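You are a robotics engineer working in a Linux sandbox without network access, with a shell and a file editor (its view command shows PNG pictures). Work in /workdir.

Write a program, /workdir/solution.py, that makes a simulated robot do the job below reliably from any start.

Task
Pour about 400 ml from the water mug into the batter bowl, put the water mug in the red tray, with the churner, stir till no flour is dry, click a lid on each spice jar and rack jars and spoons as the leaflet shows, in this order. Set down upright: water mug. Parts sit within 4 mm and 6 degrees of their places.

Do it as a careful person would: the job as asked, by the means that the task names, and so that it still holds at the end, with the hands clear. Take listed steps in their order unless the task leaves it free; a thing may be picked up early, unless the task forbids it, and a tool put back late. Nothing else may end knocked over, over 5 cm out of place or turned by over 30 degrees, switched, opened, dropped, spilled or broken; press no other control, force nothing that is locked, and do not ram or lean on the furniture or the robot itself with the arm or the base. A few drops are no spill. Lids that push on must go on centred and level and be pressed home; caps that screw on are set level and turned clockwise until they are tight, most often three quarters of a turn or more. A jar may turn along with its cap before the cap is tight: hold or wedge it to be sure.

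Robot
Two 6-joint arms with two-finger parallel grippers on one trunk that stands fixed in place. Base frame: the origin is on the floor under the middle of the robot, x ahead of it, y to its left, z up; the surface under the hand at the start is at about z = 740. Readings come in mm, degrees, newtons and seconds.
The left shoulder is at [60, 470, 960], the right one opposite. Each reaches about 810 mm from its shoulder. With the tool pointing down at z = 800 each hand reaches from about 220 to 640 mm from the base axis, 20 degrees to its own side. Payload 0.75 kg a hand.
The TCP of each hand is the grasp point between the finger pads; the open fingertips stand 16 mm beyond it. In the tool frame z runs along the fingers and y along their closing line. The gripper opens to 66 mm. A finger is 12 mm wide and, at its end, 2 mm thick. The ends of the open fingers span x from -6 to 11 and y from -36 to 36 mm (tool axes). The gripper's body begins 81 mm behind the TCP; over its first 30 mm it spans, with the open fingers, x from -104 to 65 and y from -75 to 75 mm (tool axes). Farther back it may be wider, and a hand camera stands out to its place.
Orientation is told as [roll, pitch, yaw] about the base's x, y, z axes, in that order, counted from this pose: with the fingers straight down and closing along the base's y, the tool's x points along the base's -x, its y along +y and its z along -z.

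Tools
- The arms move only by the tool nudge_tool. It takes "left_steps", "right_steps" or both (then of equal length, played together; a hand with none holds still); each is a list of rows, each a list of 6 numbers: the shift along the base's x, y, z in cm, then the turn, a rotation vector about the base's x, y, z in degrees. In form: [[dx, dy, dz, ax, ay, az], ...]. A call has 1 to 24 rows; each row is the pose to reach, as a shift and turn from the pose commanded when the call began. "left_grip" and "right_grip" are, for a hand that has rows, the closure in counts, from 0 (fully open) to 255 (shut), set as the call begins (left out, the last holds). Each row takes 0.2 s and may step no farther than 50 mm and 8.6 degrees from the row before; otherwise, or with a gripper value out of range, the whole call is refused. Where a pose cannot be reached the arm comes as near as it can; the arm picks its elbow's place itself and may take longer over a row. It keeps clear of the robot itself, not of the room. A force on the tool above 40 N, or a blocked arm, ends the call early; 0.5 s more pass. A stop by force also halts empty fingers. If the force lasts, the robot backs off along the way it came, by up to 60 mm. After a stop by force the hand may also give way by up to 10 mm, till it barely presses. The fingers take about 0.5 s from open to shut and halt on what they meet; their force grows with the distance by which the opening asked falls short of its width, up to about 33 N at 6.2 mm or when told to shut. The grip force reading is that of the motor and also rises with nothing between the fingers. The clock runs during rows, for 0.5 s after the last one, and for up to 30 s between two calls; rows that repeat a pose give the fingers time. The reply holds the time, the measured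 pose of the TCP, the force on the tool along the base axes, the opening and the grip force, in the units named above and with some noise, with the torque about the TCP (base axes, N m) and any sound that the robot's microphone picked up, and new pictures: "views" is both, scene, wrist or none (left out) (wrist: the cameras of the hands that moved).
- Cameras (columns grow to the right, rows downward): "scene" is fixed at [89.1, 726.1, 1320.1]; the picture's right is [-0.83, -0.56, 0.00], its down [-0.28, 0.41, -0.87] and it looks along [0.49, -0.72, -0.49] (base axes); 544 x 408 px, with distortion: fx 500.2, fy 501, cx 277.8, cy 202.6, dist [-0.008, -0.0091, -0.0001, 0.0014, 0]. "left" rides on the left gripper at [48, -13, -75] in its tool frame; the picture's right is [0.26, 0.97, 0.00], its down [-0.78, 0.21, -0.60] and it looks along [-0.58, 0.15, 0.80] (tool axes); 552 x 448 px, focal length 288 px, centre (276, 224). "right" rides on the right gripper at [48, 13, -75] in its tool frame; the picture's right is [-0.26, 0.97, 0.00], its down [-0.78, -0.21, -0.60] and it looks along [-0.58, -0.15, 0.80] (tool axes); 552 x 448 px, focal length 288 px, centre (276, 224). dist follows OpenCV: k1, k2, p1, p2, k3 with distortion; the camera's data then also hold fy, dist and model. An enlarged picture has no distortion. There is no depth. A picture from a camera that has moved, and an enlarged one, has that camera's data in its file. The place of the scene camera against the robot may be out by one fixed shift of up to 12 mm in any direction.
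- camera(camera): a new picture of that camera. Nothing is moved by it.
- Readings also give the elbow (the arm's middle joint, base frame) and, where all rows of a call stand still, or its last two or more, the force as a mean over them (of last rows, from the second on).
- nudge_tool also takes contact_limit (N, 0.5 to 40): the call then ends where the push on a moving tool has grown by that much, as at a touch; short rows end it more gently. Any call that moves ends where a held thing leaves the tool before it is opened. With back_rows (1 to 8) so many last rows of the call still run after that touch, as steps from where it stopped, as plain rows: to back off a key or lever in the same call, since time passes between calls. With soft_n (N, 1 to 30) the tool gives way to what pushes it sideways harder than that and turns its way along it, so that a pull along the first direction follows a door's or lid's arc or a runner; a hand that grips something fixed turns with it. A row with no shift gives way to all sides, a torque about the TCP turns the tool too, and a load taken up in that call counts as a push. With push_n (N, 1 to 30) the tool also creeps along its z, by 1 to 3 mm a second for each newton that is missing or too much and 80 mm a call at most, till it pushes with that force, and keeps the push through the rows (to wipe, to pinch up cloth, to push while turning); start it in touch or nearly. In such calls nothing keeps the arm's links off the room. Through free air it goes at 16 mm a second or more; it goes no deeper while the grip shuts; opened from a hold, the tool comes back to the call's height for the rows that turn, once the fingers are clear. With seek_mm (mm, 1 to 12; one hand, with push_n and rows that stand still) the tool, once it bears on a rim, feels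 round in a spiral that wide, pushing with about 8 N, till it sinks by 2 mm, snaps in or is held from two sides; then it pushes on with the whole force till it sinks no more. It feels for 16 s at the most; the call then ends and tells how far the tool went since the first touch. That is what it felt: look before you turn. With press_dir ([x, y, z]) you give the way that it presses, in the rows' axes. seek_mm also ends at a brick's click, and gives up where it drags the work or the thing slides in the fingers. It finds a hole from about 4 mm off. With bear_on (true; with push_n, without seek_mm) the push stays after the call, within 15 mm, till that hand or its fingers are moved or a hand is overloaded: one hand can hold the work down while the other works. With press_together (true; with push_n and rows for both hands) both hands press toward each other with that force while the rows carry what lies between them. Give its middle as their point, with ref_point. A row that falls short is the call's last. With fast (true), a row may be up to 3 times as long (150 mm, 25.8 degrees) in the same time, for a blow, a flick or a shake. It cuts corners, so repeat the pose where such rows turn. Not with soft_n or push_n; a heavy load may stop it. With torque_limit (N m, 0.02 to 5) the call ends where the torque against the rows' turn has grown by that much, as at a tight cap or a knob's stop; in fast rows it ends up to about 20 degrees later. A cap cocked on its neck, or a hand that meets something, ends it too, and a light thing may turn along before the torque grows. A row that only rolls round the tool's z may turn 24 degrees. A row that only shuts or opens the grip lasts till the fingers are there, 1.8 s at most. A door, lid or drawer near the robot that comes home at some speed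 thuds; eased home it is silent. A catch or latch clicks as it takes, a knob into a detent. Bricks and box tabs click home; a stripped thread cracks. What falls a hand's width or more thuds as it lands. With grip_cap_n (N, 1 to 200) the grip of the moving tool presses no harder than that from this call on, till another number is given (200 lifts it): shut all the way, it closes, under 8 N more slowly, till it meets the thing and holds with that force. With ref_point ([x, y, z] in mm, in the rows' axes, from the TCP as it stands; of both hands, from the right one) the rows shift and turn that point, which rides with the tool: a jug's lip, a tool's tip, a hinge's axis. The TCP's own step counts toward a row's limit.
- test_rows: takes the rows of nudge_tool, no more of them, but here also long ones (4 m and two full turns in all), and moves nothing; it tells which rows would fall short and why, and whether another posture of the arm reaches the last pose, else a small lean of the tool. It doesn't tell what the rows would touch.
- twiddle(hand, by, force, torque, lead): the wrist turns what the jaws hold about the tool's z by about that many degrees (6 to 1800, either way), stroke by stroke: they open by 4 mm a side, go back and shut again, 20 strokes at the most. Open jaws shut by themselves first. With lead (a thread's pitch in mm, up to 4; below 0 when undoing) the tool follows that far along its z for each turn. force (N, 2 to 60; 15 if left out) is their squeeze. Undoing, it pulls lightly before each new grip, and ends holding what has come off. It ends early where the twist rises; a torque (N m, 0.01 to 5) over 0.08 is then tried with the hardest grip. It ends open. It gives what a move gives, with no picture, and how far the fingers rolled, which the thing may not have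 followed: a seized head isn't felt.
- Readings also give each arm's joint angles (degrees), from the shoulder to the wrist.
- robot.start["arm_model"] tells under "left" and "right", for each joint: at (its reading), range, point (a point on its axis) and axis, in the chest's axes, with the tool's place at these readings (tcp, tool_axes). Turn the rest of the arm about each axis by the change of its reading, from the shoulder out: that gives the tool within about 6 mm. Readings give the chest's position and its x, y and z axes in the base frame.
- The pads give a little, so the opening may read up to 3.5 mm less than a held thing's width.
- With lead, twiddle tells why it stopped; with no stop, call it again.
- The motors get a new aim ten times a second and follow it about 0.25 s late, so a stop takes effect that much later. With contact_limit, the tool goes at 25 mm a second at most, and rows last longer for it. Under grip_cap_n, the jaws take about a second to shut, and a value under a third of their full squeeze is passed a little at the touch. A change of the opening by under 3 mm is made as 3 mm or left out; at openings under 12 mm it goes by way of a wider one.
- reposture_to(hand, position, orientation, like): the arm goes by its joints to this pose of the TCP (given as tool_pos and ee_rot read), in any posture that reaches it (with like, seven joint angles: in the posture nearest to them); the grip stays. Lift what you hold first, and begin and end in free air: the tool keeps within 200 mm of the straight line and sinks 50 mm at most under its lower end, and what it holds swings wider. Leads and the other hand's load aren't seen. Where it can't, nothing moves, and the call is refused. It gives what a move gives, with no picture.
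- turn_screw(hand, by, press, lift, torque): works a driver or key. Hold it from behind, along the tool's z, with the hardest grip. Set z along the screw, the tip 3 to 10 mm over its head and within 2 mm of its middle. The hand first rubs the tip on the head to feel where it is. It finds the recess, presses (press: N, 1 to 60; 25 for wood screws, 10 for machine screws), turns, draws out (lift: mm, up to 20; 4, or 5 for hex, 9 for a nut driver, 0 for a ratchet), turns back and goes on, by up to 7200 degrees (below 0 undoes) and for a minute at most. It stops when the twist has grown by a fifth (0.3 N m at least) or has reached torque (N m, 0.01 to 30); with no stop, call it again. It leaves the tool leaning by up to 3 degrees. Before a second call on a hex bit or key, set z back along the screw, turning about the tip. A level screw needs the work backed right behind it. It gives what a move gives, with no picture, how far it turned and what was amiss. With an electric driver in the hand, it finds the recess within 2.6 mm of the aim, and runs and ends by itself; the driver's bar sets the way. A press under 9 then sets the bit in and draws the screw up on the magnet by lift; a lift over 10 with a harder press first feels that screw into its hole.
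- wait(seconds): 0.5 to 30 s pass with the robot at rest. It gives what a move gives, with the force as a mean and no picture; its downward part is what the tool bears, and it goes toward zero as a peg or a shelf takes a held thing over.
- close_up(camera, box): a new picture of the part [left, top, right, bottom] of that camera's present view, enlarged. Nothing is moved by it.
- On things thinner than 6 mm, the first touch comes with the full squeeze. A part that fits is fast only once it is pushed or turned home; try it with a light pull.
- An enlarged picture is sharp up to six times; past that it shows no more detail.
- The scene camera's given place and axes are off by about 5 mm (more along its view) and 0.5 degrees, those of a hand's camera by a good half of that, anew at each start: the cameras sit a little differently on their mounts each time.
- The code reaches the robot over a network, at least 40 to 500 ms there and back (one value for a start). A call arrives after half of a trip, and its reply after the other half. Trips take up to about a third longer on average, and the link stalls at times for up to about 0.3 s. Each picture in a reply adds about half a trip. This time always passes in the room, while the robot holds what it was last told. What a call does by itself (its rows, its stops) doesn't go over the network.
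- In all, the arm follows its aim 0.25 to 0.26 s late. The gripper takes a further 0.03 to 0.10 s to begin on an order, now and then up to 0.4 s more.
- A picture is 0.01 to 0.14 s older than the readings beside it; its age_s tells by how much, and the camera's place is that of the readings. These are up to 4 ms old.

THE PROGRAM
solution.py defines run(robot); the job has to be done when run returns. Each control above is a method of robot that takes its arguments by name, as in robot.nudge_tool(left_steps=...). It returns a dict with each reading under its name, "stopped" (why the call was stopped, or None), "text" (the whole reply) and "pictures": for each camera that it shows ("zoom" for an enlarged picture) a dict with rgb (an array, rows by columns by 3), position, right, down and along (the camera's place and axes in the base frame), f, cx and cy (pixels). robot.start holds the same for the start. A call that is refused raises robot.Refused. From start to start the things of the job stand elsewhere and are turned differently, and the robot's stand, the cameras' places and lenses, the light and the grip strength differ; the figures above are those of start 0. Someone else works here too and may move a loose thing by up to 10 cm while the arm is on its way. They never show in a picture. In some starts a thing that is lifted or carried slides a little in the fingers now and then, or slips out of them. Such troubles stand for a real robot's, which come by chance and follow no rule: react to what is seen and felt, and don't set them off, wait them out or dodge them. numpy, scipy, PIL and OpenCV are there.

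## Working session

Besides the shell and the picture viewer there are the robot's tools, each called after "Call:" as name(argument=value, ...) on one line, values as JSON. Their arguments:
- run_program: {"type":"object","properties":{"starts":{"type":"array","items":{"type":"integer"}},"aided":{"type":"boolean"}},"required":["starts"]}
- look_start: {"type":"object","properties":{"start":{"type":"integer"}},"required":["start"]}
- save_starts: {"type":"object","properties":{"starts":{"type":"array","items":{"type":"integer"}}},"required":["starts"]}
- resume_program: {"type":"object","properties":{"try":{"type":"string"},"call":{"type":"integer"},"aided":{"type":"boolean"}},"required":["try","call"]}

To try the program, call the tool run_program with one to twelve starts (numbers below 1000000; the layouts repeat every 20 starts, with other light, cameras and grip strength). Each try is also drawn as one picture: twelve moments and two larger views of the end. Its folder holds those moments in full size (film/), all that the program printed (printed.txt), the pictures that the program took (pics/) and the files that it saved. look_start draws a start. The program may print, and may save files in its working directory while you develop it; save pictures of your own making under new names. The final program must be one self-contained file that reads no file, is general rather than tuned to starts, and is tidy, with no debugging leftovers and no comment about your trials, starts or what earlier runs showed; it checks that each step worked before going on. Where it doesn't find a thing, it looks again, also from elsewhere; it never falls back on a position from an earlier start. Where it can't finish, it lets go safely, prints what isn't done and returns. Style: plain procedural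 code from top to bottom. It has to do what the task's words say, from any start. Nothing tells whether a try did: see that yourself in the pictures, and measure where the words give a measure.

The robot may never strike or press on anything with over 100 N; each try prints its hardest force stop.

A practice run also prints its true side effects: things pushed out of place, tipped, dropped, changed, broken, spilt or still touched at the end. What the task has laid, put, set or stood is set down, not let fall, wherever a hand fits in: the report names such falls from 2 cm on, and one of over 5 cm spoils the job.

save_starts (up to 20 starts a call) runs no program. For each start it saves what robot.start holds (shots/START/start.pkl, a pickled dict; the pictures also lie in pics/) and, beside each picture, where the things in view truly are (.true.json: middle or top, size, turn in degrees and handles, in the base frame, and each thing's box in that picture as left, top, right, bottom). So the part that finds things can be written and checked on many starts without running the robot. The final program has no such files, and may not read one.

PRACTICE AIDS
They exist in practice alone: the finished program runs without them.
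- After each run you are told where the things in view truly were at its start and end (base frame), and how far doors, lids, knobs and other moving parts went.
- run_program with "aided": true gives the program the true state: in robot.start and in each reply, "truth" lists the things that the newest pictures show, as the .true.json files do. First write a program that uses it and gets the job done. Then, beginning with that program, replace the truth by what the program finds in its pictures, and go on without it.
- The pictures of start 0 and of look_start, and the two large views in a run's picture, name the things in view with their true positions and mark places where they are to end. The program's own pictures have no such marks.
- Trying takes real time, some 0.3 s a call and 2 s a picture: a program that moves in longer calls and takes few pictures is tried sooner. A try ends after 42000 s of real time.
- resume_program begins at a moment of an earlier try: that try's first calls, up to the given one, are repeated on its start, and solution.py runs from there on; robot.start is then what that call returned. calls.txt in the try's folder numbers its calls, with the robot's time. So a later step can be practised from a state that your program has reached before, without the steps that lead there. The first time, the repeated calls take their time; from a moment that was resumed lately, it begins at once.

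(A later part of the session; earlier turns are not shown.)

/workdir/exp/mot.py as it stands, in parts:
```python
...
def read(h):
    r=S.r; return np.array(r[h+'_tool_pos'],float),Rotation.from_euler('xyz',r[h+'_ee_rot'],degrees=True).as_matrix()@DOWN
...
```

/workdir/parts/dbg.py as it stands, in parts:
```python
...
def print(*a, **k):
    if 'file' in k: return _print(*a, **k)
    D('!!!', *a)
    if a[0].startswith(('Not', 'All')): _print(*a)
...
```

```bash
cd /workdir; cat parts/h_spices.py parts/c_view.py
```

```text
# ------------------------------------------------------------ getting ready
# The jars, lids, spoons and rack are first brought to where the right hand can work them in one move each.

HANDY_REACH = (240.0, 595.0)
RACK_REACH, LAST_REACH = 730.0, 750.0  # how far from the shoulder a jar can be put in a hole: with ease, and at all
RACK_SHIFT, RACK_TURN = 40.0, 14.0  # how far the rack may be drawn out of its place, unless a hole is beyond reach
RACK_GYRATION = 110.0
HOOK_PLAY = 15.0  # how far the fingertips move in a hole before they bear on its edge
SPOON_HEEL = np.array([-12.0, 0, 0])  # a spoon turns about this point when its handle is pushed


def rack_site(place, yaw=None):
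    rack = the('rack')
    return make_site(to_world(rack, np.r_[place, RACK_FLOOR]), yaw, rack)


def foreseen(racked, function, thing, *more):
    """What a function gives for a thing, once all jars have their lids and so many of them stand in the rack."""
    now = state.things
    state.things = [posed(other, other.origin, other.axes) for other in now if other.kind != 'lid']
    for number, name in enumerate(SPICES):
        the(name).kind = 'capped'
        if number < racked:
            the(name).origin = rack_site(HOLES[name]).origin
    result = function(the(thing.name), *more)
    state.things = now
    return result


def easy_to_rack(jar, origin):
    jar.origin = origin
    pick = direct_move(jar, 'right', rack_site(HOLES[jar.name]), 2 * EASY_COST)[1]
    return bool(pick) and pick.cost < 2.5


def handy(thing, origin):
    """Whether a place suits the right hand for what is still to be done with a thing."""
    return HANDY_REACH[0] < apart(origin, SHOULDER['right']) < HANDY_REACH[1] \
        and (thing.name not in SPICES or foreseen(SPICES.index(thing.name), easy_to_rack, thing, origin))


def move_away(thing, reserved=()):
    """Put a thing on a free site, a handy one if there is any."""
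    if thing.kind == 'spoon':
        turn_within_reach(thing)
    sites = free_sites(thing, ['right'], reserved, 24)
    sites = [site for site in sites if handy(thing, site.origin)] or sites
    if not sites:
        raise Trouble('there is no free site for the %s' % thing.name)
    direct = (site for site in sites for hand in SIDE if direct_move(thing, hand, site, EASY_COST)[1])
    put = fetch(thing, next(direct, sites[0]))
    set_down(put)
    inspect(put.hand, thing, *work_pose(put))


def bring_near(thing):
    need(thing)
    if not handy(thing, thing.origin):
        move_away(thing)


def push_path(thing, line):
    """The joint path that takes the tips of the shut fingers down to a line in a thing's frame, along it and up again.

    None if there is no room for one.
    """
    hand, tips = nearer_hand(thing.origin), to_world(thing, line)
    tips = [tips[0] + height * UP for height in (50, 30, 12)] + list(tips) + [tips[-1] + height * UP for height in (20, 50)]
    for swerve, tilt in product((0, 15, -15, 30, -30), range(10, 56, 4)):
        axes = tool_axes(azimuth_to(hand, tips[0]) + swerve, tilt)
        path = [joints_for(hand, tip - 16 * axes[:, 2], axes) for tip in tips]
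        if max(map(strain, path)) < 2.5 and clearance(np.concatenate(arm_points(hand, path, 0)), known_things(thing)) > 5:
            return path


def make_room(thing, line, zone, margin):
    """Move away what is within a margin of a zone's points, or keeps the hand from pushing a thing along a line."""
    end = to_world(thing, line[-1])
    wrist = end - 80 * direction(azimuth_to(nearer_hand(thing.origin), end))
    for other in sorted(known_things(), key=lambda other: apart(other.origin, wrist)):
        if other.kind in ROUND + ('spoon',) and other.kind != thing.kind and not other.support:
            if side_distance(other, zone).min() < margin or (apart(other.origin, wrist) < 150 and not push_path(thing, line)):
                move_away(other, np.r_[zone, [wrist]])


def push(thing, line):
    """Look at a thing, push it along a line in its frame, and find it again."""
    hand, path = nearer_hand(thing.origin), push_path(thing, line)
    if not path:
        raise Trouble('there is no room to push the %s' % thing.name)
    set_gap(hand, FULL_GAP)
    inspect(hand, thing, *tool_pose(hand, path[len(path) // 2]))
    path = push_path(thing, line) or path
    set_gap(hand, 0)
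    pause(hand, 2)
    travel(hand, path[0])
    last_look(hand, thing)
    thing.status = 'lost'
    follow(hand, path[1:4])
    settle(hand, *tool_pose(hand, path[3]), 2.5, 2.0)
    follow(hand, path[4:], in_touch=True)
    find_lost()
    need(thing)


def pick_cost(spoon, angle):
    """How hard a spoon is to take after a turn about its heel. A handle toward the arm is best."""
    heel = to_world(spoon, SPOON_HEEL)
    site = make_site(heel + rot_z(angle) @ (spoon.origin - heel), yaw_of(spoon) + angle) if angle else site_of(spoon)
    costs = [stance.cost + stance.hold.cost for stance in stances_at(spoon, site, HOLDS['spoon'])]
    return min(costs + [20]) + abs(wrap(site.yaw - 180 - azimuth_to(nearer_hand(heel), heel))) / 90


def sweep(angle):
    """The line on which a fingertip turns a spoon about its heel by this angle."""
    return [SPOON_HEEL + 52 * direction(a) + 15 * UP for a in np.linspace(-45 * np.sign(angle), angle - 21 * np.sign(angle), 12)]


def haul(spoon):
    """The line on which a fingertip in the bowl of a spoon draws it toward the nearer arm."""
    way = direction(azimuth_to(nearer_hand(spoon.origin), spoon.origin) + 180) @ spoon.axes
    return [(-32, 0, 12 if distance < 0 else 8) + distance * way for distance in range(-4, 110, 8)]


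def best_push(spoon):
    """The line of the sweep or haul that makes a spoon much easier to take, if there is one."""
    costs = {angle: pick_cost(spoon, angle) + 3 for size, sense in product((35, 60, 85, 115, 150), (1, -1))
             for angle in [size * sense] if push_path(spoon, sweep(angle))}
    costs[0] = min(pick_cost(spoon, 0), 20)
    angle = min(costs, key=costs.get)
    far = apart(spoon.origin, SHOULDER[nearer_hand(spoon.origin)]) > 580
    if far and costs[angle] > 12 and push_path(spoon, haul(spoon)):
        return haul(spoon)
    return sweep(angle) if angle else None


def turn_within_reach(spoon):
    need(spoon)
    for _ in range(0 if spoon.support else 4):
        line = foreseen(len(SPICES), best_push, spoon)
        if not line:
            return
        make_room(spoon, line, to_world(spoon, line + [SPOON_HEEL]), 45)
        push(spoon, line)


def farthest_hole(rack):
    return max((to_world(rack, np.r_[hole, 0]) for hole in HOLES.values()), key=lambda hole: apart(hole, SHOULDER['right']))


def overreach(rack):
    """How hard the holes are to reach: by how much the right hand has to stretch, and far more if one is beyond both hands."""
    holes = [to_world(rack, np.r_[hole, 0]) for hole in HOLES.values()]
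    beyond = any(apart(hole, SHOULDER[nearer_hand(hole)]) > LAST_REACH for hole in holes)
    return max(0, apart(farthest_hole(rack), SHOULDER['right']) - RACK_REACH) + 200 * beyond


def drawn(rack, hole, pull):
    """The rack as it comes to lie when a hole is drawn along. It turns the more, the farther that is from its middle."""
    lever = rack.axes @ np.r_[hole, 0]
    spin = rot_z(np.degrees(np.cross(lever, pull)[2] / (RACK_GYRATION ** 2 + lever @ lever)))
    return posed(rack, rack.origin + lever + pull - spin @ lever, spin @ rack.axes)


def best_pull(rack, least_gain):
    """The front hole and the pull on it that bring all holes within reach, or as near to that as the rack may be moved."""
    toward = direction(azimuth_to('right', farthest_hole(rack)) + 180)
    fixed = [thing for thing in known_things(rack) if thing.kind in ('bowl', 'tray', 'churner')]
    best = (overreach(rack) - least_gain, None, None)
    hooks = [HOLES[name] for name in SPICES[3:] if the(name).support is not rack
             and apart(rack_site(HOLES[name]).origin, SHOULDER[nearer_hand(rack.origin)]) < RACK_REACH + 5]
    for hole, distance in product(hooks, range(6, 130, 2)) if best[0] > 0 else ():
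        goal = drawn(rack, hole, distance * toward)
        shift, turned = apart(goal.origin, rack.home.origin), abs(wrap(yaw_of(goal) - yaw_of(rack.home)))
        cost = overreach(goal) + turned / 5 + distance / 20 + (100 + shift) * (shift > RACK_SHIFT or turned > RACK_TURN)
        if cost < best[0] and clearance(to_world(goal, bulk_points(rack)), fixed) > 0:
            best = (cost, hole, distance * toward)
    return best[1:]


def draw_rack_near(least_gain):
    """If a hole is too far off, hook the fingertips into the front row and draw the rack a little toward the right arm."""
    rack = the('rack')
    need(rack)
    hole, pull = best_pull(rack, least_gain)
    if hole is not None:
        way = unit(pull) @ rack.axes
        line = [np.r_[hole, RACK_FLOOR + 5 - 2 * t] + (t * (length(pull) + HOOK_PLAY) - 8) * way for t in np.linspace(0, 1, 12)]
        make_room(rack, line, to_world(drawn(rack, hole, pull), bulk_points(rack)), 14)
        if push_path(rack, line):
            push(rack, line)


# ---------------------------------------------------------------- the spices

LID_SEAT = CAPPED_HEIGHT - LID_HEIGHT
LID_MOUTH = LID_SEAT + 10.5  # the height at which a lid that is off its jar's middle lands on the rim
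HELD_PRESS, TIP_PRESSES = 25.0, (26.0, 33.0)  # N: with the lid in the fingers, and with the fingertips on its top


def press_lid(jar):
    """Press a lid that rests on its jar home with the tips of the shut fingers, unless it snaps as it is let go."""
    stance = direct_move(jar, nearer_hand(jar.origin), site_of(jar), np.inf)[1]
    if not stance:
        raise Trouble('no hand reaches the %s jar' % jar.name)
    hand, (point, axes) = stance.hand, work_pose(stance)
    inspect(hand, jar, point, axes)
    if jar.snapped:
        return
    state.lidded = jar
    tip = np.array([6.0 if axes[2, 2] > -0.999 else 0.0, 0, 16])
    point = jar.origin + (CAPPED_HEIGHT + 1) * UP - axes @ tip
    set_gap(hand, 0)
    pause(hand, 1)
    travel(hand, joints_for(hand, point + 30 * UP, axes))
    slide(hand, point + 6 * UP, axes, GENTLE)
    settle(hand, point + 6 * UP, axes, 2.0, 3.0, tip)
    for force in TIP_PRESSES:
        if not jar.snapped:
            bear_down(hand, point, axes, force)
    slide(hand, point + 30 * UP, axes)


def put_lid_on(jar):
    """Set the nearest lid that can be brought on a jar, and press on it."""
    goal = make_site(jar.origin + LID_SEAT * UP, None, jar)
    lids = sorted((lid for lid in known_things() if lid.kind == 'lid'), key=lambda lid: apart(lid.origin, jar.origin))
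    lid = next((lid for lid in lids if plan_route(lid, goal, RESTAGE_COST)[0]), None)
    if not lid:
        raise Trouble('no lid can be brought to the jar')
    put = fetch(lid, goal)
    hand = put.hand
    measure_load(inspect(hand, jar, *work_pose(put)), (2, 1, 4, 0, 1, 0))
    state.lidded = jar
    for aim in entries(put, at(jar.origin, LID_MOUTH), 1.2):
        bear_down(hand, *carry_pose(hand, at(aim, LID_SEAT + 2), rot_z(put.yaw)), HELD_PRESS)
        if jar.snapped or held_pose(hand)[0][2] < TABLE + LID_SEAT + 7:
            break
    else:
        raise Trouble('the lid does not go on the %s jar' % jar.name)
    jar.origin, jar.kind = at(held_pose(hand)[0], 0), 'capped'
    let_go(put)
    lid.status = 'used'
    loosen(jar, 3, 5)


def close_jar(jar):
    need(jar)
    if jar.kind == 'jar':
        put_lid_on(jar)
    if not jar.snapped:
        press_lid(jar)
    if not jar.snapped:
        raise Trouble('the lid of the %s jar has not snapped on' % jar.name)


def rack_jar(jar):
    rack = the('rack')
    need(jar, rack)
    if not jar.snapped:
        raise Trouble('the %s jar is not closed' % jar.name)
    if jar.support is rack and apart(jar.origin, rack_site(HOLES[jar.name]).origin) < 5:
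        return
    if apart(rack_site(HOLES[jar.name]).origin, SHOULDER['right']) > LAST_REACH:
        draw_rack_near(15)
    put = fetch(jar, rack_site(HOLES[jar.name]))
    measure_load(inspect(put.hand, rack, *work_pose(put)), (0, 0, 4, 0, 0, 0))
    put.site = rack_site(HOLES[jar.name])
    for aim in entries(put, at(put.site.origin, RACK_TOP) - 0.5 * direction(put.yaw), 0.8):
        if lower(put, at(aim, RACK_FLOOR), [-1.5]) < 7:
            return let_go(put)
    lose(rack)


def slot_site(slot):
    return rack_site(slot, yaw_of(the('rack')) - 90)


def lies_in(spoon, slot):
    goal = slot_site(slot)
    return spoon.support is the('rack') and apart(spoon.origin, goal.origin) < 3.1 and abs(wrap(yaw_of(spoon) - goal.yaw)) < 4.6


def rack_spoon(spoon, slot):
    rack = the('rack')
    need(spoon, rack)
    if lies_in(spoon, slot):
        return
    if pick_cost(spoon, 0) > 9:
        turn_within_reach(spoon)
    put = fetch(spoon, slot_site(slot))
    if spoon.support is not rack:
        inspect(put.hand, rack, *work_pose(put))
    put.site = slot_site(slot)
    put.yaw = put.site.yaw
    set_down(put)
    inspect(put.hand, spoon, *work_pose(put))
    if not lies_in(spoon, slot):
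        raise Trouble('%s is off the middle of its slot' % spoon.name)

# ---------------------------------------------------------------- pictures

# Colours as log(R/G), log(B/G) and log(G), each less the table's, then the spread in brightness.
COLOURS = {
    'turmeric': (0.47, -1.13, -0.1, 0.5), 'chilli': (1.1, -0.13, -0.93, 0.5), 'mustard': (0.35, 0.05, -1.1, 0.45),
    'salt': (0.17, 0.15, 0.28, 0.2), 'cumin': (0.37, -0.23, -0.48, 0.35), 'coriander': (0.07, -0.45, -0.27, 0.4),
    'steel': (0.19, 0.11, -0.1, 0.7), 'china': (0.19, 0.16, 0.0, 0.5), 'teak': (0.59, -0.45, -0.75, 0.7),
    'mug': (0.19, 0.10, -0.8, 0.5), 'flour': (0.22, -0.04, 0.22, 0.3), 'wood': (0.54, -0.31, -0.45, 0.6),
    'rim': (0.19, 0.11, -0.3, 1.3), 'red': (1.28, -0.17, -1.1, 0.5), 'table': (0.0, 0.0, -0.1, 0.9),
}
GLINT = (0.19, 0.12, 0.3)
SPICES = ('turmeric', 'chilli', 'mustard', 'salt', 'cumin', 'coriander')
SEARCH_AREA = np.array([[180.0, -740.0], [850.0, 620.0]])
FINGER = np.array([[x, y, z] for z, half, inner, outer in ((16, 6, 0, 2), (-25, 13, 0, 18), (-62, 24, 1, 32))
                   for x in (-half, half) for y in (inner, outer)], float)


def camera_pose(view, errors=None):
    """Place and axes of a hand camera, its mounting error included."""
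    arm = state.arms[view.hand]
    errors = arm.errors if errors is None else errors
    point, axes = tool_pose(view.hand, view.q, errors)
    return point + axes @ (arm.mount[0] + errors[11:14]), axes @ arm.mount[1] @ turn(errors[14:17])


def project(view, points):
    seen = (points - view.place) @ view.axes
    return seen[..., :2] / np.maximum(seen[..., 2:], 1) * view.f + view.centre


def back_project(view, pixels, height):
    rays = np.c_[(pixels - view.centre) / view.f, np.ones(len(pixels))] @ view.axes.T
    return view.place + rays * ((TABLE + height - view.place[2]) / np.minimum(rays[:, 2], -0.05))[:, None]


def sample(image, pixels):
    grid = np.clip(pixels - 0.5, -10, 5000).astype(np.float32).reshape(len(pixels), -1, 2)
    values = cv2.remap(image, grid, None, cv2.INTER_LINEAR, borderMode=cv2.BORDER_CONSTANT)
    return values.reshape(pixels.shape[:-1] + image.shape[2:])


def hide(view, points, margin):
    """Leave the outline of these points out of a view's usable part."""
    hull = cv2.convexHull(np.clip(project(view, points), -5000, 5000).astype(np.int32))
    cv2.fillConvexPoly(view.free, hull, 0)
    cv2.polylines(view.free, [hull], True, 0, 2 * margin)


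def finger_points(gap, side):
    return (FINGER + [0, gap / 2, 0]) * [1, side, 1]


def blank_view(hand, q, lens):
    """A hand camera's view without its picture; `free` marks the pixels that fingers and load leave."""
    arm = state.arms[hand]
    view = Record(hand=hand, q=q, f=lens['f'], centre=np.array([lens['cx'], lens['cy']]), sightings=[])
    view.place, view.axes = camera_pose(view)
    view.free = np.pad(np.ones(np.array(lens['rgb'].shape[:2]) - 6, np.float32), 3)
    point, axes = tool_pose(hand, q)
    for side in (-1, 1):
        hide(view, point + finger_points(arm.gap, side) @ axes.T, 10)
    view.past_fingers = view.free.copy()
    for part in BULK[arm.load.kind] if arm.load else ():
        hide(view, point + to_world(arm.grasp, part_points(*part)) @ axes.T, 8)
    return view


def shows(view, points):
    return (sample(view.free, project(view, points)) > 0.99) & ((points - view.place) @ view.axes[:, 2] > 30)


def make_view(hand, picture):
    arm = state.arms[hand]
    axes = camera_axes(picture) @ arm.mount[1].T
    view = blank_view(hand, nominal_joints(hand, picture['position'] - axes @ arm.mount[0], axes, arm.q), picture)
    view.rgb = cv2.GaussianBlur(picture['rgb'].astype(np.float32), (0, 0), 0.6)
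    logs = np.log(view.rgb + 4)
    view.colour = np.dstack([logs[..., 0] - logs[..., 1], logs[..., 2] - logs[..., 1], logs[..., 1]])
    spots = project(view, table_grid(8))
    seen = sample(view.colour, spots)[sample(view.free, spots) > 0.99]
    green = seen[(seen[:, 0] < -0.07) & (seen[:, 1] < -0.04) & (seen[:, 1] > -0.45) & (seen[:, 2] > 3.9)]
    if len(green) > 40:
        arm.table_colour = np.median(green, axis=0)
    view.colour -= arm.table_colour
    view.colour[view.rgb.min(2) > 225] = GLINT
    return view


def table_grid(step):
    return np.stack(np.meshgrid(*[np.arange(a, b, step) for a, b in SEARCH_AREA.T], [TABLE], indexing='ij'), -1)[:, :, 0]


def likeness(colours, name):
    """How well colours match a named one, from 0 to 1."""
    a, b, brightness, spread = COLOURS[name]
    tolerance = 0.06 + 0.25 * np.hypot(a, b)
    return np.exp(-((colours[..., 0] - a) ** 2 + (colours[..., 1] - b) ** 2) / tolerance ** 2
                  - ((colours[..., 2] - brightness) / spread) ** 2 / 2).astype(np.float32)


# ------------------------------------------------------------- calibration

# Joint offsets, base shift, base tilt, camera shift and camera turn.
ERROR_SPREAD = np.array([0.7, 0.7, 0.7, 2, 2, 3, 6, 6, 6, 0.3, 0.3, 2, 2, 2, 0.3, 0.3, 0.3])


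def camera_slopes(view):
    """How the camera shifts and turns (radians) with each of its arm's errors."""
    def change(errors):
        place, axes = camera_pose(view, errors)
        spin = axes @ view.axes.T
        return np.r_[place, spin[2, 1], spin[0, 2], spin[1, 0]]
    return slopes(change, state.arms[view.hand].errors, 0.01)[1]


def round_blobs(view):
    """The free-standing jar-sized patches of a view: middle pixel, height and colour number."""
    mask = ((view.colour[..., 0] > 0.1) | (view.colour[..., 1] < -0.3)) * view.free
    mask = cv2.morphologyEx(mask.astype(np.uint8), cv2.MORPH_OPEN, np.ones((3, 3)))
    blobs = []
    for contour in cv2.findContours(mask, cv2.RETR_EXTERNAL, cv2.CHAIN_APPROX_NONE)[0]:
        pixels = contour[:, 0] + 0.5
        if cv2.contourArea(contour) < max(120, 0.85 * cv2.contourArea(cv2.convexHull(contour))) \
                or sample(view.free, pixels + 2 * unit(pixels - pixels.mean(0))).min() < 0.5:
            continue
        colour = np.median(sample(view.colour, 0.6 * pixels + 0.4 * pixels.mean(0)), axis=0)
        name = max(SPICES + ('steel',), key=lambda name: likeness(colour, name))
        pale = name in ('salt', 'steel')
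        height = 14.5 if pale else 25.0
        middle, sides, _ = cv2.minAreaRect(back_project(view, pixels, height)[:, :2].astype(np.float32))
        if np.all((middle > SEARCH_AREA[0]) & (middle < SEARCH_AREA[1])) and 38 < min(sides) < 60 \
                and max(sides) < (min(sides) + 6 if pale else 105) and unit(view.place - at(middle, height))[2] > 0.55:
            blobs.append(np.r_[project(view, at(middle, height)), height, 6 if pale else SPICES.index(name)])
    return np.array(blobs).reshape(-1, 4)


def calibrate_roughly(views):
    """Fit both arms' errors so that the blobs of all views fall on each other."""
    found = [(view, blobs) for view, blobs in ((view, round_blobs(view)) for view in views) if len(blobs)]
    if len(found) < 6:
        raise Trouble('too little was seen to calibrate the cameras')
    colour = np.concatenate([blobs[:, 3] for _, blobs in found])
    first, second = np.where(np.triu(colour[:, None] == colour, 1))
    prior = np.tile(ERROR_SPREAD, 2) ** -2
    for width in (45, 35, 28, 22, 17, 13, 10, 8, 6, 5, 4, 4):
        places, shifts = [], []
        for view, blobs in found:
            points = back_project(view, blobs[:, :2], blobs[:, 2])
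            rays, twist = (points - view.place)[:, :, None], camera_slopes(view)
            moves = twist[:3] + np.cross(twist[3:], rays, axisa=0, axisb=1, axisc=1)
            shift = np.zeros((len(points), 2, 34))
            shift[:, :, error_slice(view.hand)] = (moves - rays * moves[:, 2:] / rays[:, 2:])[:, :2]
            places.append(points[:, :2])
            shifts.append(shift)
        places, shifts = np.concatenate(places), np.concatenate(shifts)
        gaps = places[first] - places[second]
        misfit = (length(gaps) / width) ** 2
        weight = np.where(colour[first] < 6, 1 / (1 + misfit) ** 2, np.exp(-misfit)) / (2 * width + 10)
        rows = (shifts[first] - shifts[second]).reshape(-1, 34)
        weighted = rows.T * np.repeat(weight, 2)
        pull = weighted @ gaps.ravel() + prior * all_errors()
        adjust_errors(-np.linalg.solve(weighted @ rows + np.diag(prior), pull), views)


def error_slice(hand):
    return slice(0, 17) if hand == 'left' else slice(17, 34)


def all_errors():
    return np.r_[state.arms['left'].errors, state.arms['right'].errors]


def adjust_errors(step, views):
    for hand, arm in state.arms.items():
        arm.errors = arm.errors + step[error_slice(hand)]
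    for view in views:
        view.place, view.axes = camera_pose(view)
```

```bash
cd /workdir; cat parts/d_things.py
```

```text
# ------------------------------------------------------------------ things
# A thing's frame has its origin under its middle. Its x runs along a handle or
# a shaft; the rack's x runs toward the spoon slots and its y toward the back.
# The leaflet's origin is at the middle of its front edge, with x toward the back.

LID_RADIUS, LID_HEIGHT = 23.95, 14.5
JAR_RADIUS, JAR_HEIGHT = 21.0, 58.0
SPICE_RADIUS, SPICE_HEIGHT = 19.0, 42.7
CAPPED_HEIGHT = 61.0
MUG_RIM, MUG_HEIGHT = 42.3, 129.0
MUG_HANDLE = np.array([(50.0, 113), (56, 113), (62, 112), (69, 108), (73, 99), (73, 85), (73, 72), (73, 59)])  # x and height
BOWL_RIM, BOWL_HEIGHT = 92.0, 81.0
RACK_TOP, RACK_FLOOR = 28.0, 14.0
TRAY_FLOOR = 5.0
SHAFT_HEIGHT = 15.5
LEAFLET_HALF, LEAFLET_HEIGHT, LEAFLET_LEAN = 215.0, 275.0, 0.42
HOLES = {name: np.array([-119.0 + 64 * (n % 3), 40.0 - 68 * (n // 3)]) for n, name in enumerate(SPICES)}
LABEL = np.array([26.4, 6.1, 0])
SLOTS = (np.array([74.5, 0.0]), np.array([128.0, 0.0]))
CHURNER_ENDS = {-1: ((-114, 9), (-104, 15.5)), 1: ((114, 13), (111, 15.5))}  # rings: x and radius
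SPOON_RIM = np.array([[-59, 0, 13.5], [-56, 11, 14.3], [-46.5, 19, 14.3], [-35, 22.5, 14.3], [-24, 23, 14.2], [-12, 20, 15.5],
                      [-2, 14, 18], [10, 10.7, 22.5], [25, 8.8, 26.7], [40, 7.7, 30], [54, 6.7, 33.3], [60, 0, 34]])

# Patches that make up the look of each kind from above: weight, colour (None: the thing's own),
# height, a core box (x from, x to, half width) and the range of distances from that box.
PATCHES = {
    'leaflet': [(1, 'china', 2, 2, 16, LEAFLET_HALF, 0, 1), (-1, 'china', 2, -14, -3, LEAFLET_HALF, 0, 1)],
    'rack': [(1, 'teak', 25, -155, 155, 68, 0, 1), (-1, 'teak', 25, -159, 159, 72, 6, 18)],
    'tray': [(1, 'red', 3, -30, 30, 30, 0, 20), (-1, 'red', 3, -30, 30, 30, 28, 38)],
    'bowl': [(0.6, 'flour', 14, 0, 0, 0, 0, 42), (-0.3, 'flour', 14, 0, 0, 0, 60, 75),
             (-0.8, 'table', 80, 0, 0, 0, 87, 92), (0.8, 'table', 80, 0, 0, 0, 95, 100)],
    'mug': [(1, 'mug', 128, 0, 0, 0, 0, 37), (-1, 'mug', 128, 0, 0, 0, 46, 54)],
    'churner': [(0.8, 'wood', 15, -80, 80, 0, 0, 6), (-0.8, 'wood', 15, -100, 100, 0, 20, 26)]
    + [patch for x in (-99, 99) for patch in ((-0.3, 'table', 15, x, x, 0, 0, 14), (0.3, 'table', 15, x, x, 0, 19, 24))],
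    'jar': [(1, None, 34, 0, 0, 0, 0, 17), (-1, None, 34, 0, 0, 0, 33, 41)],
    'spoon': [(0.5, 'china', 12, -30, -25, 0, 0, 19), (0.5, 'china', 26, 12, 50, 0, 0, 5),
              (-0.5, 'china', 12, -34, -25, 0, 27, 33), (-0.5, 'china', 26, 20, 52, 0, 13, 19)],
}
for kind, top in (('lid', LID_HEIGHT), ('capped', CAPPED_HEIGHT)):
    PATCHES[kind] = [(1, 'steel', top, 0, 0, 0, 0, 21), (-1, 'steel', top, 0, 0, 0, 27, 33),
                     (-0.2, 'table', top, 0, 0, 0, 0, 21), (0.2, 'table', top, 0, 0, 0, 27, 33)]
SEARCH_TURNS = {'leaflet': np.arange(-24, 25, 1.5), 'rack': np.arange(-120, -59, 2), 'tray': np.arange(0, 90, 6),
                'churner': np.arange(0, 180, 2), 'spoon': np.arange(0, 360, 5)}
# Room that each kind takes up: core box (x from, x to, y from, y to), margin round it, height.
BULK = {
    'rack': [(-159, 47, -72, 72, 0, RACK_TOP), (47, 159, -72, 72, 0, 20)],
    'tray': [(-44, 44, -44, 44, 14, 10)], 'bowl': [(0, 0, 0, 0, BOWL_RIM, BOWL_HEIGHT)],
    'mug': [(0, 0, 0, 0, MUG_RIM, MUG_HEIGHT), (0, 76, 0, 0, 6, 121)],
    'churner': [(-105, 105, 0, 0, 9, 25), (-99, -99, 0, 0, 16, 31), (92, 99, 0, 0, 16, 31)],
    'jar': [(0, 0, 0, 0, JAR_RADIUS, JAR_HEIGHT)], 'capped': [(0, 0, 0, 0, LID_RADIUS, CAPPED_HEIGHT)],
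    'lid': [(0, 0, 0, 0, LID_RADIUS, LID_HEIGHT)],
    'spoon': [(-36, -24, 0, 0, 23, 18), (0, 52, 0, 0, 8, 36)],
}
EDGE_NOISE = {'lid': 0.3, 'capped': 0.4, 'rack': 0.4, 'mug': 0.6, 'jar': 0.7, 'spoon': 0.9, 'tray': 1.2, 'churner': 1.2}
# Blur moves all edges of a thing out or in together, so that part of a misfit counts little.
BLUR_SHARE = 0.8
CELL = 2.5


def to_world(thing, points):
    return thing.origin + np.asarray(points, float) @ thing.axes.T


def to_local(thing, points):
    return (points - thing.origin) @ thing.axes


def yaw_of(thing):
    return heading(thing.axes[:, 0])


def things_of(kind):
    return [thing for thing in state.things if thing.kind == kind]


def the(name):
    return next(thing for thing in state.things if thing.name == name)


def known_things(*but):
    return [thing for thing in state.things if thing.status == 'known' and not any(thing is other for other in but)]


def posed(thing, origin, axes):
    """A stand-in for a thing in another pose."""
    return Record(**{**vars(thing), 'origin': origin, 'axes': axes})


def part_points(x0, x1, y0, y1, margin, top):
    around = np.array([direction(angle) for angle in range(0, 360, 45)])
    return np.concatenate([np.array([x, y, z]) + margin * around for x in np.linspace(x0, x1, 1 + int((x1 - x0) / 30 + 0.9))
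                           for y in np.linspace(y0, y1, 1 + int((y1 - y0) / 30 + 0.9)) for z in (0, top)])


def bulk_points(thing):
    """Points on the foot and the top of a thing, in its frame."""
    return np.concatenate([part_points(*part) for part in BULK[thing.kind]])


def box_distance(x, y, x0, x1, y0, y1):
    return np.hypot(x - np.clip(x, x0, x1), y - np.clip(y, y0, y1))


def side_distance(thing, points):
    """Distance of points from a thing as seen from above."""
    local = to_local(thing, points)
    return np.min([box_distance(local[..., 0], local[..., 1], *part[:4]) - part[4] for part in BULK[thing.kind]], 0)


def plan_view(views, colour, height):
    """How much each table cell looks like a colour at this height, over all views."""
    grid = table_grid(CELL) + height * UP
    total, seen = np.zeros(grid.shape[:2]), np.zeros(grid.shape[:2])
    for view in views:
        pixels, rays = project(view, grid), view.place - grid
        weight = sample(view.free, pixels) * np.clip(2.5 * unit(rays)[..., 2] - 1, 0, 1)
        total += weight * sample(likeness(view.colour, colour), pixels)
        seen += weight
    return total / (seen + 0.1)


def search(thing, views, ruled_out):
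    """The best match for a thing on the table, outside the known ones: score, place and yaw."""
    grid = table_grid(CELL)
    room = np.ones(grid.shape[:2], bool)
    for place in ruled_out:
        room &= length(grid - at(place, 0)) > 30
    if state.leaflet:
        local = to_local(state.leaflet, grid)
        room &= (local[..., 0] < -10) | (abs(local[..., 1]) > LEAFLET_HALF + 10)
    for other in known_things():
        if other is not thing.support and other.support is not thing:
            room &= side_distance(other, grid) > 8
    patches = PATCHES[thing.kind]
    maps = {key: plan_view(views, key[0] or thing.name, key[1]) for key in {patch[1:3] for patch in patches}}
    reach = max(max(-patch[3], patch[4]) + patch[5] + patch[7] for patch in patches)
    x, y = np.mgrid[-reach // CELL:1 - -reach // CELL, -reach // CELL:1 - -reach // CELL] * CELL
    best = (-9, None, 0)
    for yaw in SEARCH_TURNS.get(thing.kind, [0]):
        u, v, _ = np.tensordot(rot_z(-yaw), [x, y, 0 * x], 1)
        kernels = dict.fromkeys(maps, 0)
        for weight, colour, height, x0, x1, half, inner, outer in patches:
            gap = box_distance(u, v, x0, x1, -half, half)
            patch = (gap >= inner) & (gap <= outer)
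            kernels[colour, height] = kernels[colour, height] + weight * patch / patch.sum()
        score = room * sum(cv2.filter2D(maps[key], -1, kernels[key], borderType=cv2.BORDER_CONSTANT) for key in maps)
        cell = np.unravel_index(score.argmax(), score.shape)
        if score[cell] > best[0]:
            best = (score[cell], grid[cell], yaw)
    return best


# ---------------------------------------------------------------- outlines
# An outline is a list of pieces: colour inside, points, their tangents and outward directions.

def arc(colour, radius, height, angles, centre=(0, 0)):
    out = np.array([direction(angle) for angle in angles])
    return colour, np.r_[centre, height] + radius * out, np.cross(UP, out), out


def line(colour, start, end, out, count):
    start, end = np.array(start, float), np.array(end, float)
    points = np.linspace(start, end, count + 2)[1:-1]
    return colour, points, np.tile(unit(end - start), (count, 1)), np.tile(np.array(out, float), (count, 1))


def rod(colour, start, end, radius, eye, count):
    """Both sides of a round bar as seen from the eye."""
    start, end = np.array(start, float), np.array(end, float)
    along = unit(end - start)
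    toward = eye - start - along * ((eye - start) @ along)
    sine = min(radius / length(toward), 0.9)
    outs = [sine * unit(toward) + s * np.sqrt(1 - sine ** 2) * np.cross(along, unit(toward)) for s in (1, -1)]
    return [line(colour, start + radius * out, end + radius * out, out, count) for out in outs]


def round_end(colour, rings, end, eye):
    """The tip of a turned shaft that lies along x, as seen from the eye."""
    points = np.array([(x, radius * np.cos(a), SHAFT_HEIGHT + radius * np.sin(a))
                       for x, radius in rings for a in np.radians(np.arange(0, 360, 5))])
    ray = unit(points.mean(0) - eye)
    aside = unit(np.cross(ray, (end, 0, 0)))
    outs = np.array([np.cos(a) * np.cross(aside, ray) + np.sin(a) * aside for a in np.radians(np.linspace(-45, 45, 7))])
    return colour, points[(points @ outs.T).argmax(0)], np.cross(ray, outs), outs


def outline(thing, eye):
    """The edges of a thing that show from the eye, all in the thing's frame."""
    around = np.arange(0, 360, 12)
    if thing.kind == 'lid':
        return [arc('steel', LID_RADIUS, LID_HEIGHT, around)]
    if thing.kind == 'bowl':
        return [arc(None, BOWL_RIM, BOWL_HEIGHT, around)]
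    if thing.kind == 'capped':
        return [arc('steel', LID_RADIUS, CAPPED_HEIGHT, around)]
    if thing.kind == 'jar':
        if np.hypot(eye[0], eye[1]) < 0.3 * (eye[2] - SPICE_HEIGHT):
            return [arc(thing.name, SPICE_RADIUS, SPICE_HEIGHT, around)]
        return [arc(thing.name, SPICE_RADIUS, SPICE_HEIGHT, heading(eye) + np.linspace(105, 255, 16))] \
            + rod(thing.name, (0, 0, 24), (0, 0, 38), JAR_RADIUS, eye, 4)
    if thing.kind == 'mug':
        return [arc('rim', MUG_RIM, MUG_HEIGHT, np.arange(20, 341, 8))] + rod(None, (48, 0, 113), (68, 0, 112), 5.5, eye, 4)
    if thing.kind == 'tray':
        return [line('red', rot_z(a) @ (58, -40, 9), rot_z(a) @ (58, 40, 9), direction(a), 7) for a in range(0, 360, 90)]
    if thing.kind == 'churner':
        return rod('wood', (-84, 0, SHAFT_HEIGHT), (76, 0, SHAFT_HEIGHT), 7.5, eye, 12) \
            + [round_end('wood', rings, end, eye) for end, rings in CHURNER_ENDS.items()]
    if thing.kind == 'spoon':
        corners = np.r_[SPOON_RIM, SPOON_RIM[-2::-1] * [1, -1, 1]]
        return [line('china', a, b, unit(np.cross(UP, b - a)), 2) for a, b in zip(corners, corners[1:])]
    pieces = [line('teak', (-159, 72, RACK_TOP), (47, 72, RACK_TOP), (0, 1, 0), 14)]
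    if eye[0] > -159:
        pieces.append(line('teak', (-158.5, -72, RACK_TOP), (-158.5, 72, RACK_TOP), (-1, 0, 0), 10))
    for x, y in HOLES.values():
        a, b, c, d = np.array([x, y - 33, RACK_TOP]) + np.array([[-1, -1, 0], [1, -1, 0], [1, 1, 0], [-1, 1, 0]]) * LABEL
        pieces += [line('pale', a, b, (0, -1, 0), 5), line('pale', b, c, (1, 0, 0), 3),
                   line('pale', c, d, (0, 1, 0), 5), line('pale', d, a, (-1, 0, 0), 3)]
    return pieces


def trace(view, colour, points, tangents, outs, reach):
    """Look for an edge across each point of an outline: its pixel, the normal, and whether it was found."""
    pixels = project(view, points)
    normals = unit(project(view, points + 0.2 * tangents) - pixels)[:, ::-1] * [1, -1]
    normals *= np.sign(((project(view, points + 0.2 * outs) - pixels) * normals).sum(1))[:, None]
    steps = np.arange(-reach - 3, reach + 3.01, 0.5)
    across = pixels[:, None] + steps[:, None] * normals[:, None]
    rgb = sample(view.rgb, across)
    contrast = np.pad(length(rgb[:, 2:] - rgb[:, :-2]), ((0, 0), (1, 1)))
    if colour:
        colours = sample(view.colour, across)
        inside = colours[..., 2] / 1.6 if colour == 'pale' else likeness(colours, colour)
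        if colour in SPICES:
            inside /= np.clip(inside.max(1, keepdims=True), 0.25, 1)  # shade in the jar dulls its colour
        drop = inside[:, 2:-10] - inside[:, 10:-2]
    else:
        drop = contrast[:, 6:-6] / 25
    index = np.arange(len(points))
    peak = (drop * (1 - 0.4 * (steps[6:-6] / reach) ** 2)).argmax(1)
    found = drop[index, peak] > 0.2
    window = peak[:, None] + np.arange(3, 10)
    peak = window[index, contrast[index[:, None], window].argmax(1)]
    before, top, after = (contrast[index, peak + k] for k in (-1, 0, 1))
    offset = steps[peak] + 0.5 * np.clip(0.5 * (before - after) / np.minimum(before - 2 * top + after, -1e-6), -1, 1)
    edges = pixels + offset[:, None] * normals
    return edges, normals, found & (sample(view.free, edges) > 0.99)


def edge_misfit(view, points, edges, normals):
    """Pixels from projected points to their edges, and how that changes as each point moves."""
    seen = (points - view.place) @ view.axes
    slope = np.c_[normals, -(normals * seen[:, :2]).sum(1) / seen[:, 2]] * view.f / seen[:, 2:]
    return ((project(view, points) - edges) * normals).sum(1), slope @ view.axes.T


def shows_past(view, vessel, points):
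    """Which points a jar or the mug leaves in sight."""
    radius, top = BULK[vessel.kind][0][4:]
    rays = view.place - points
    nearest = ((vessel.origin - points) * rays)[..., :2].sum(-1) / np.maximum((rays[..., :2] ** 2).sum(-1), 1)
    over_top = (vessel.origin[2] + top - points[..., 2]) / np.maximum(rays[..., 2], 1)
    passing = points + np.clip(nearest, 0, np.maximum(over_top, 0))[..., None] * rays - vessel.origin
    return (over_top <= 0) | (length(passing[..., :2]) > radius + 2)


def in_sight(view, thing, points):
    """Which points of a thing show in a view, with no jar or mug in front of them."""
    shown = shows(view, points)
    for other in known_things():
        if other.kind in ('jar', 'capped', 'mug') and other.number != thing.number:
            shown &= shows_past(view, other, points)
    return shown


def sight(view, thing, spread, reaches=(8, 4, 2.5), pivot=np.zeros(3)):
    """Fit a thing's outline to one view. It may shift (mm) along its axes and turn about a pivot by about `spread`."""
    fit = Record(origin=thing.origin, axes=thing.axes, thing=thing)
    change = np.zeros(6)
    prior = np.maximum(np.array(spread, float), 1e-3) ** -2
    for reach in reaches:
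        pieces = outline(thing, to_local(fit, view.place))
        local = np.concatenate([piece[1] for piece in pieces])
        shown = in_sight(view, thing, to_world(fit, local))
        if shown.sum() < 10:
            return None
        traced = [trace(view, colour, to_world(fit, p), t @ fit.axes.T, o @ fit.axes.T, reach if colour else min(reach, 3))
                  for colour, p, t, o in pieces]
        edges, normals, found = (np.concatenate(part) for part in zip(*traced))
        found &= shown
        for _ in range(3):
            misfit, slope = edge_misfit(view, to_world(fit, local), edges, normals)
            slope = slope @ fit.axes
            rows = np.c_[slope, np.radians(np.cross(local - pivot, slope))]
            weighted = rows.T * found / (1 + (3 * misfit / reach) ** 2)
            change = change - np.linalg.solve(weighted @ rows + np.diag(prior), weighted @ misfit + prior * change)
            fit.axes = thing.axes @ turn(change[3:])
            fit.origin = to_world(thing, pivot + change[:3]) - fit.axes @ pivot
    good = found & (abs(misfit) < 0.6 + 2 * EDGE_NOISE[thing.kind])
    fit.local, fit.edges, fit.normals = local[good], edges[good], normals[good]
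    fit.shown, fit.match = shown.mean(), good.sum() / shown.sum()
    return fit


def convincing(fit):
    """The rack's labels repeat, so it has to match closely, but little of it need show."""
    match, share = {'rack': (0.85, 0.15), 'tray': (0.6, 0.3)}.get(fit and fit.thing.kind, (0.6, 0.45))
    return fit is not None and fit.match > match and fit.shown * fit.match > share


def loosen(thing, shift, yaw):
    """Forget where a thing is to within this much."""
    index = 34 + 3 * thing.number + np.arange(3)
    state.spread[index, index] += np.array([shift, shift, yaw]) ** 2


def absorb(views):
    """Refine the arms' errors and the things' places by the sightings in these views."""
    prior = np.linalg.inv(state.spread)
    moved = np.zeros(len(prior))
    jitter = np.diag(np.array([0.4] * 3 + [np.radians(0.08)] * 3) ** -2)
    for width in (8, 4, 2, 1.2):
        information, pull = prior.copy(), prior @ moved
        for view in views:
            rows, misfits, weights = [], [], []
            for fit in view.sightings:
                points = to_world(fit.thing, fit.local)
                misfit, slope = edge_misfit(view, points, fit.edges, fit.normals)
                row = np.zeros((len(points), 6 + len(prior)))
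                row[:, :6] = -np.c_[slope, np.cross(points - view.place, slope)]
                row[:, 40 + 3 * fit.thing.number:][:, :3] = \
                    np.c_[slope[:, :2], np.radians(np.cross(points - fit.thing.origin, slope)[:, 2])]
                noise = EDGE_NOISE[fit.thing.kind]
                misfit -= BLUR_SHARE * misfit.mean()
                rows.append(row - BLUR_SHARE * row.mean(0))
                misfits.append(misfit)
                weights.append(0.3 / noise ** 2 / (1 + (misfit / (width * 2 * noise)) ** 2))
            if not rows:
                continue
            rows = np.concatenate(rows)
            rows[:, 6:][:, error_slice(view.hand)] = rows[:, :6] @ camera_slopes(view)
            weighted = rows.T * np.concatenate(weights)
            square, push = weighted @ rows, weighted @ np.concatenate(misfits)
            share = square[6:, :6] @ np.linalg.inv(square[:6, :6] + jitter)
            information += square[6:, 6:] - share @ square[:6, 6:]
            pull += push[6:] - share @ push[:6]
        step = -np.linalg.solve(information, pull)
        moved += step
        adjust_errors(step, views)
        for thing, (x, y, yaw) in zip(state.things, step[34:].reshape(-1, 3)):
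            thing.origin, thing.axes = thing.origin + [x, y, 0], rot_z(yaw) @ thing.axes
    state.spread = np.linalg.inv(information)


def list_things():
    """Each thing is 'lost' till its place is 'known'; it may then be 'held', and a lid on its jar is 'used'."""
    names = [(kind, kind) for kind in ('rack', 'tray', 'bowl', 'mug', 'churner')] + [('jar', name) for name in SPICES] \
        + [('spoon', 'spoon %d' % n) for n in (1, 2)] + [('lid', 'lid %d' % n) for n in range(1, 7)]
    state.things = [Record(number=number, kind=kind, name=name, origin=at((0, 0), 0), axes=np.eye(3),
                           status='lost', support=None, home=None, snapped=False) for number, (kind, name) in enumerate(names)]


def sightings_of(thing, views, shift):
    fits = [sight(view, thing, (shift, shift, shift / 2, 0, 0, shift / 2)) for view in views
            if thing.kind != 'bowl' and unit(view.place - thing.origin)[2] > 0.5]
    return [fit for fit in fits if convincing(fit)]


def match_rim(views, origin, reach, step):
    """Search near a place for the faint rim of the glass bowl: how clearly it shows, and where the bowl stands."""
    shifts = np.arange(-reach, reach + 0.1, step)
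    places = origin + np.stack(np.meshgrid(shifts, shifts, [0]), -1).reshape(-1, 1, 3)
    outs = np.array([direction(angle) for angle in range(0, 360, 3)])
    total, count = 0, 20
    for view in views:
        rings = [places + (BOWL_RIM + out) * outs + (BOWL_HEIGHT - 2) * UP for out in (-0.7, 1.3, 3, 5)]
        rim, edge, near, far = (sample(view.rgb, project(view, ring)) for ring in rings)
        shown = shows(view, rings[1])
        total = total + ((np.minimum(length(rim - edge), 14) - np.minimum(length(near - far), 14)) * shown).sum(1)
        count = count + shown.sum(1)
    return (total / count).max(), places[(total / count).argmax(), 0]


def head_first(churner, views):
    """The churner's axes with x toward its head, the end that is fluted."""
    roughness = {}
    for end in (1, -1):
        patch = to_world(churner, [[(end * x, y, 26) for y in np.linspace(-9, 9, 19)] for x in (96, 100, 104)])
        looks = [sample(view.colour, project(view, patch))[..., 2].mean(0) for view in views
                 if shows(view, patch).all() and unit(view.place - patch[1, 9])[2] > 0.7]
        roughness[end] = np.mean([abs(np.diff(look[::2], 2)).mean() for look in looks] or [np.nan])
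    return churner.axes @ rot_z(180 if roughness[-1] > roughness[1] else 0)


def handle_first(mug, views):
    """The mug's axes with x toward its handle: a bar that differs from what lies on both its sides."""
    yaws = np.arange(0, 360, 3)
    points = mug.origin + MUG_HANDLE[:, :1] * np.array([direction(yaw) for yaw in yaws])[:, None] + MUG_HANDLE[:, 1:] * UP
    total, count = np.zeros(len(yaws)), 12
    for view in views:
        if unit(view.place - mug.origin)[2] > 0.5:
            aside = 10 * unit(np.cross(np.gradient(points, axis=1), points - view.place))
            bar, left, right = (sample(view.colour, project(view, points + k * aside)) * [3, 3, 1] for k in (0, 1, -1))
            to_left, to_right, between = np.minimum(length(np.array([bar - left, bar - right, left - right])), 0.6)
            shown = shows(view, points + aside) & shows(view, points - aside) & shows_past(view, mug, points)
            total, count = total + ((np.minimum(to_left, to_right) - between / 2) * shown).sum(1), count + shown.sum(1)
    return rot_z(yaws[(total / count).argmax()])


def guesses(thing, views):
    """Places and axes that a lost thing may have. Jars hide much of a rack that is in use."""
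    ruled_out, in_use = [], thing.kind == 'rack' and thing.home
    if in_use:
        yield thing.origin, thing.axes
    for _ in range(5 if thing.name == 'salt' else 3):
        score, place, yaw = search(thing, views, ruled_out)
        if score < (0.1 if in_use else 0.22):
            return
        ruled_out.append(place)
        yield place, rot_z(yaw)


def looks_like_lid(place, views):
    """The salt jar and a glinting lid are alike in colour, but only a lid shows its round top alike to all sides."""
    lid = posed(things_of('lid')[0], place, np.eye(3))
    fits = [sight(view, lid, (8, 8, 4, 0, 0, 4)) for view in views if unit(view.place - place)[2] > 0.5]
    return np.mean([fit.match for fit in fits if fit and fit.shown > 0.5] or [0]) > 0.75


def place_things(views):
    """Search the views for all lost things. Gives those that were found."""
    lost = [thing for thing in state.things if thing.status == 'lost']
    for thing in lost:
        if thing.kind == 'spoon' and thing.home:
            thing.support = the('rack')
        if thing.kind == 'bowl' and thing.home:
            clarity, place = match_rim([view for view in views if unit(view.place - thing.origin)[2] > 0.7][:3]
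                                       or views[:1], thing.origin, 110, 2)
            if clarity > 1.8:
                thing.origin, thing.status = place, 'known'
                continue
        for place, axes in guesses(thing, views):
            if thing.name == 'salt' and not thing.home and looks_like_lid(place, views):
                continue
            trial = posed(thing, place, axes)
            if thing.support and side_distance(thing.support, place) < 0:
                trial.origin = at(place, RACK_FLOOR if thing.support.kind == 'rack' else TRAY_FLOOR)
            else:
                trial.support = None
            if thing.kind == 'mug':
                trial.axes = handle_first(trial, views)
            if thing.kind == 'bowl' or sightings_of(trial, views, 8):
                thing.origin, thing.support, thing.status = trial.origin, trial.support, 'known'
                thing.axes = head_first(trial, views) if thing.kind == 'churner' else trial.axes
                break
    return [thing for thing in lost if thing.status == 'known']


def find_leaflet(views):
    state.leaflet = None
    score, place, yaw = search(Record(kind='leaflet', support=None), views, [])
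    if score > 0.3:
        state.leaflet = Record(origin=place, axes=rot_z(yaw))


def calibrate(views):
    """Find all things in the survey and fit the arms' errors and the places to it."""
    calibrate_roughly(views)
    for _ in range(2):
        list_things()
        find_leaflet(views)
        place_things(views)
        for shift in (8, 2):
            state.spread = np.diag(np.r_[np.tile(ERROR_SPREAD, 2), np.full(3 * len(state.things), 20)] ** 2)
            for view in views:
                view.sightings = [fit for thing in known_things() for fit in sightings_of(thing, [view], shift)]
            absorb(views)
```

```bash
cd /workdir; cat parts/[a-z]_*.py > /tmp/tidy.py; python - <<'E'
import ast, re
src=open('/tmp/tidy.py').read()
t=ast.parse(src)
defs=[]
for n in t.body:
    if isinstance(n,(ast.FunctionDef,ast.ClassDef)): defs.append(n.name)
    elif isinstance(n,ast.Assign):
        for tg in n.targets:
            for x in ast.walk(tg):
                if isinstance(x,ast.Name) and isinstance(x.ctx,ast.Store): defs.append(x.id)
    elif isinstance(n,(ast.Import,ast.ImportFrom)):
        defs+= [a.asname or a.name for a in n.names]
loads=[x.id for x in ast.walk(t) if isinstance(x,ast.Name) and isinstance(x.ctx,ast.Load)]
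print('unused', [d for d in defs if d not in loads])
print('dups', [d for d in set(defs) if defs.count(d)>1])
import builtins
# undefined names and unused locals / params
top=set(defs)|set(dir(builtins))|{'kind','top'}
for f in t.body:
    if isinstance(f,ast.FunctionDef):
        st={x.id for x in ast.walk(f) if isinstance(x,ast.Name) and isinstance(x.ctx,ast.Store)}
        st|={a.arg for x in ast.walk(f) if isinstance(x,ast.arguments) for a in x.args+([x.vararg] if x.vararg else [])+([x.kwarg] if x.kwarg else [])}
        st|={x.name for x in ast.walk(f) if isinstance(x,(ast.FunctionDef,ast.ExceptHandler)) and x is not f and x.name}
        ld={x.id for x in ast.walk(f) if isinstance(x,ast.Name) and isinstance(x.ctx,ast.Load)}
        if ld-st-top: print('undefined',f.name,ld-st-top)
        if st-ld-{'_'}: print('unused local',f.name,st-ld-{'_'})
        if st&set(defs): print('shadow',f.name,st&set(defs))
attrs_st={x.attr for x in ast.walk(t) if isinstance(x,ast.Attribute) and isinstance(x.ctx,ast.Store)}
attrs_ld={x.attr for x in ast.walk(t) if isinstance(x,ast.Attribute) and isinstance(x.ctx,ast.Load)}
print('attrs never read', attrs_st-attrs_ld)
print('longest line', max(map(len,src.splitlines())), 'lines', len(src.splitlines()), 'over 130:', sum(len(l)>130 for l in src.splitlines()))
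E
cat exp/dry.py; cat exp/wet.py; ls runs | tail -14; ls runs/031_start141 2>/dev/null | head -30
```

```text
unused ['run']
dups []
shadow arc {'centre'}
shadow absorb {'push'}
shadow travel {'need'}
shadow push_path {'line'}
shadow make_room {'line'}
shadow push {'line'}
shadow turn_within_reach {'line'}
shadow draw_rack_near {'line'}
unused local recover {'axes'}
attrs never read set()
longest line 136 lines 2460 over 130: 5
# dry variant: the mug is only measured, the churner stays above the flour
def pour():
    D('water', water_in_mug()); s = mug_stance(); D('mug stance', S(s), s.nearer); look_at_tray()
_stir_poses = stir_poses
def stir_poses(hand, places): return _stir_poses(hand, [np.r_[p[:2], max(p[2], 110)] for p in places])
_dry = dry_lumps
def dry_lumps(view): _dry(view); return []
# wet variant: stirring patterns by start number, a steep look afterwards
WALL = 122
try: START = int(os.getcwd().split('start')[-1])
except ValueError: START = 0
def planet(loops, laps):
    places = [60 * UP]
    for t in np.arange(0, loops, 1 / 7):
        way = 360 * t / loops
        places.append(dipped(STIR_RADIUS / 2 * (direction(way) - direction(way + 360 * t))))
    places += [dipped(28 * direction(0))]
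    places += [dipped(STIR_RADIUS * direction(a)) for a in np.arange(0, 360 * laps + 1, 360 / 14)]
    return places
_spiral = spiral
def spiral():
    v = 'ACBC'[START % 4]; p = _spiral() if v == 'A' else planet(12, 2) if v == 'C' else planet(7, 1)
    D('VARIANT', v, len(p)); return p
_back = put_churner_back
def put_churner_back():
    _back()
    b = the('bowl'); hand = nearer_hand(b.origin); set_gap(hand, FULL_GAP)
    poses = [eye_pose(hand, at(b.origin, 45), 270, azimuth_to(hand, b.origin), tilt) for tilt in range(0, 40, 6)]
    travel(hand, min(poses, key=lambda q: strain(q) + abs(q[1] + q[2] + q[4] - 180) / 10))
    D('STEEP'); dry_lumps(take_view(hand)); raise RuntimeError('enough')
030_start158
030_start159
031_start148
031_start151
031_start156
031_start161
031_start165
031_start166
031_start169
031_start170
031_start174
031_start177
031_start178
031_start179
```

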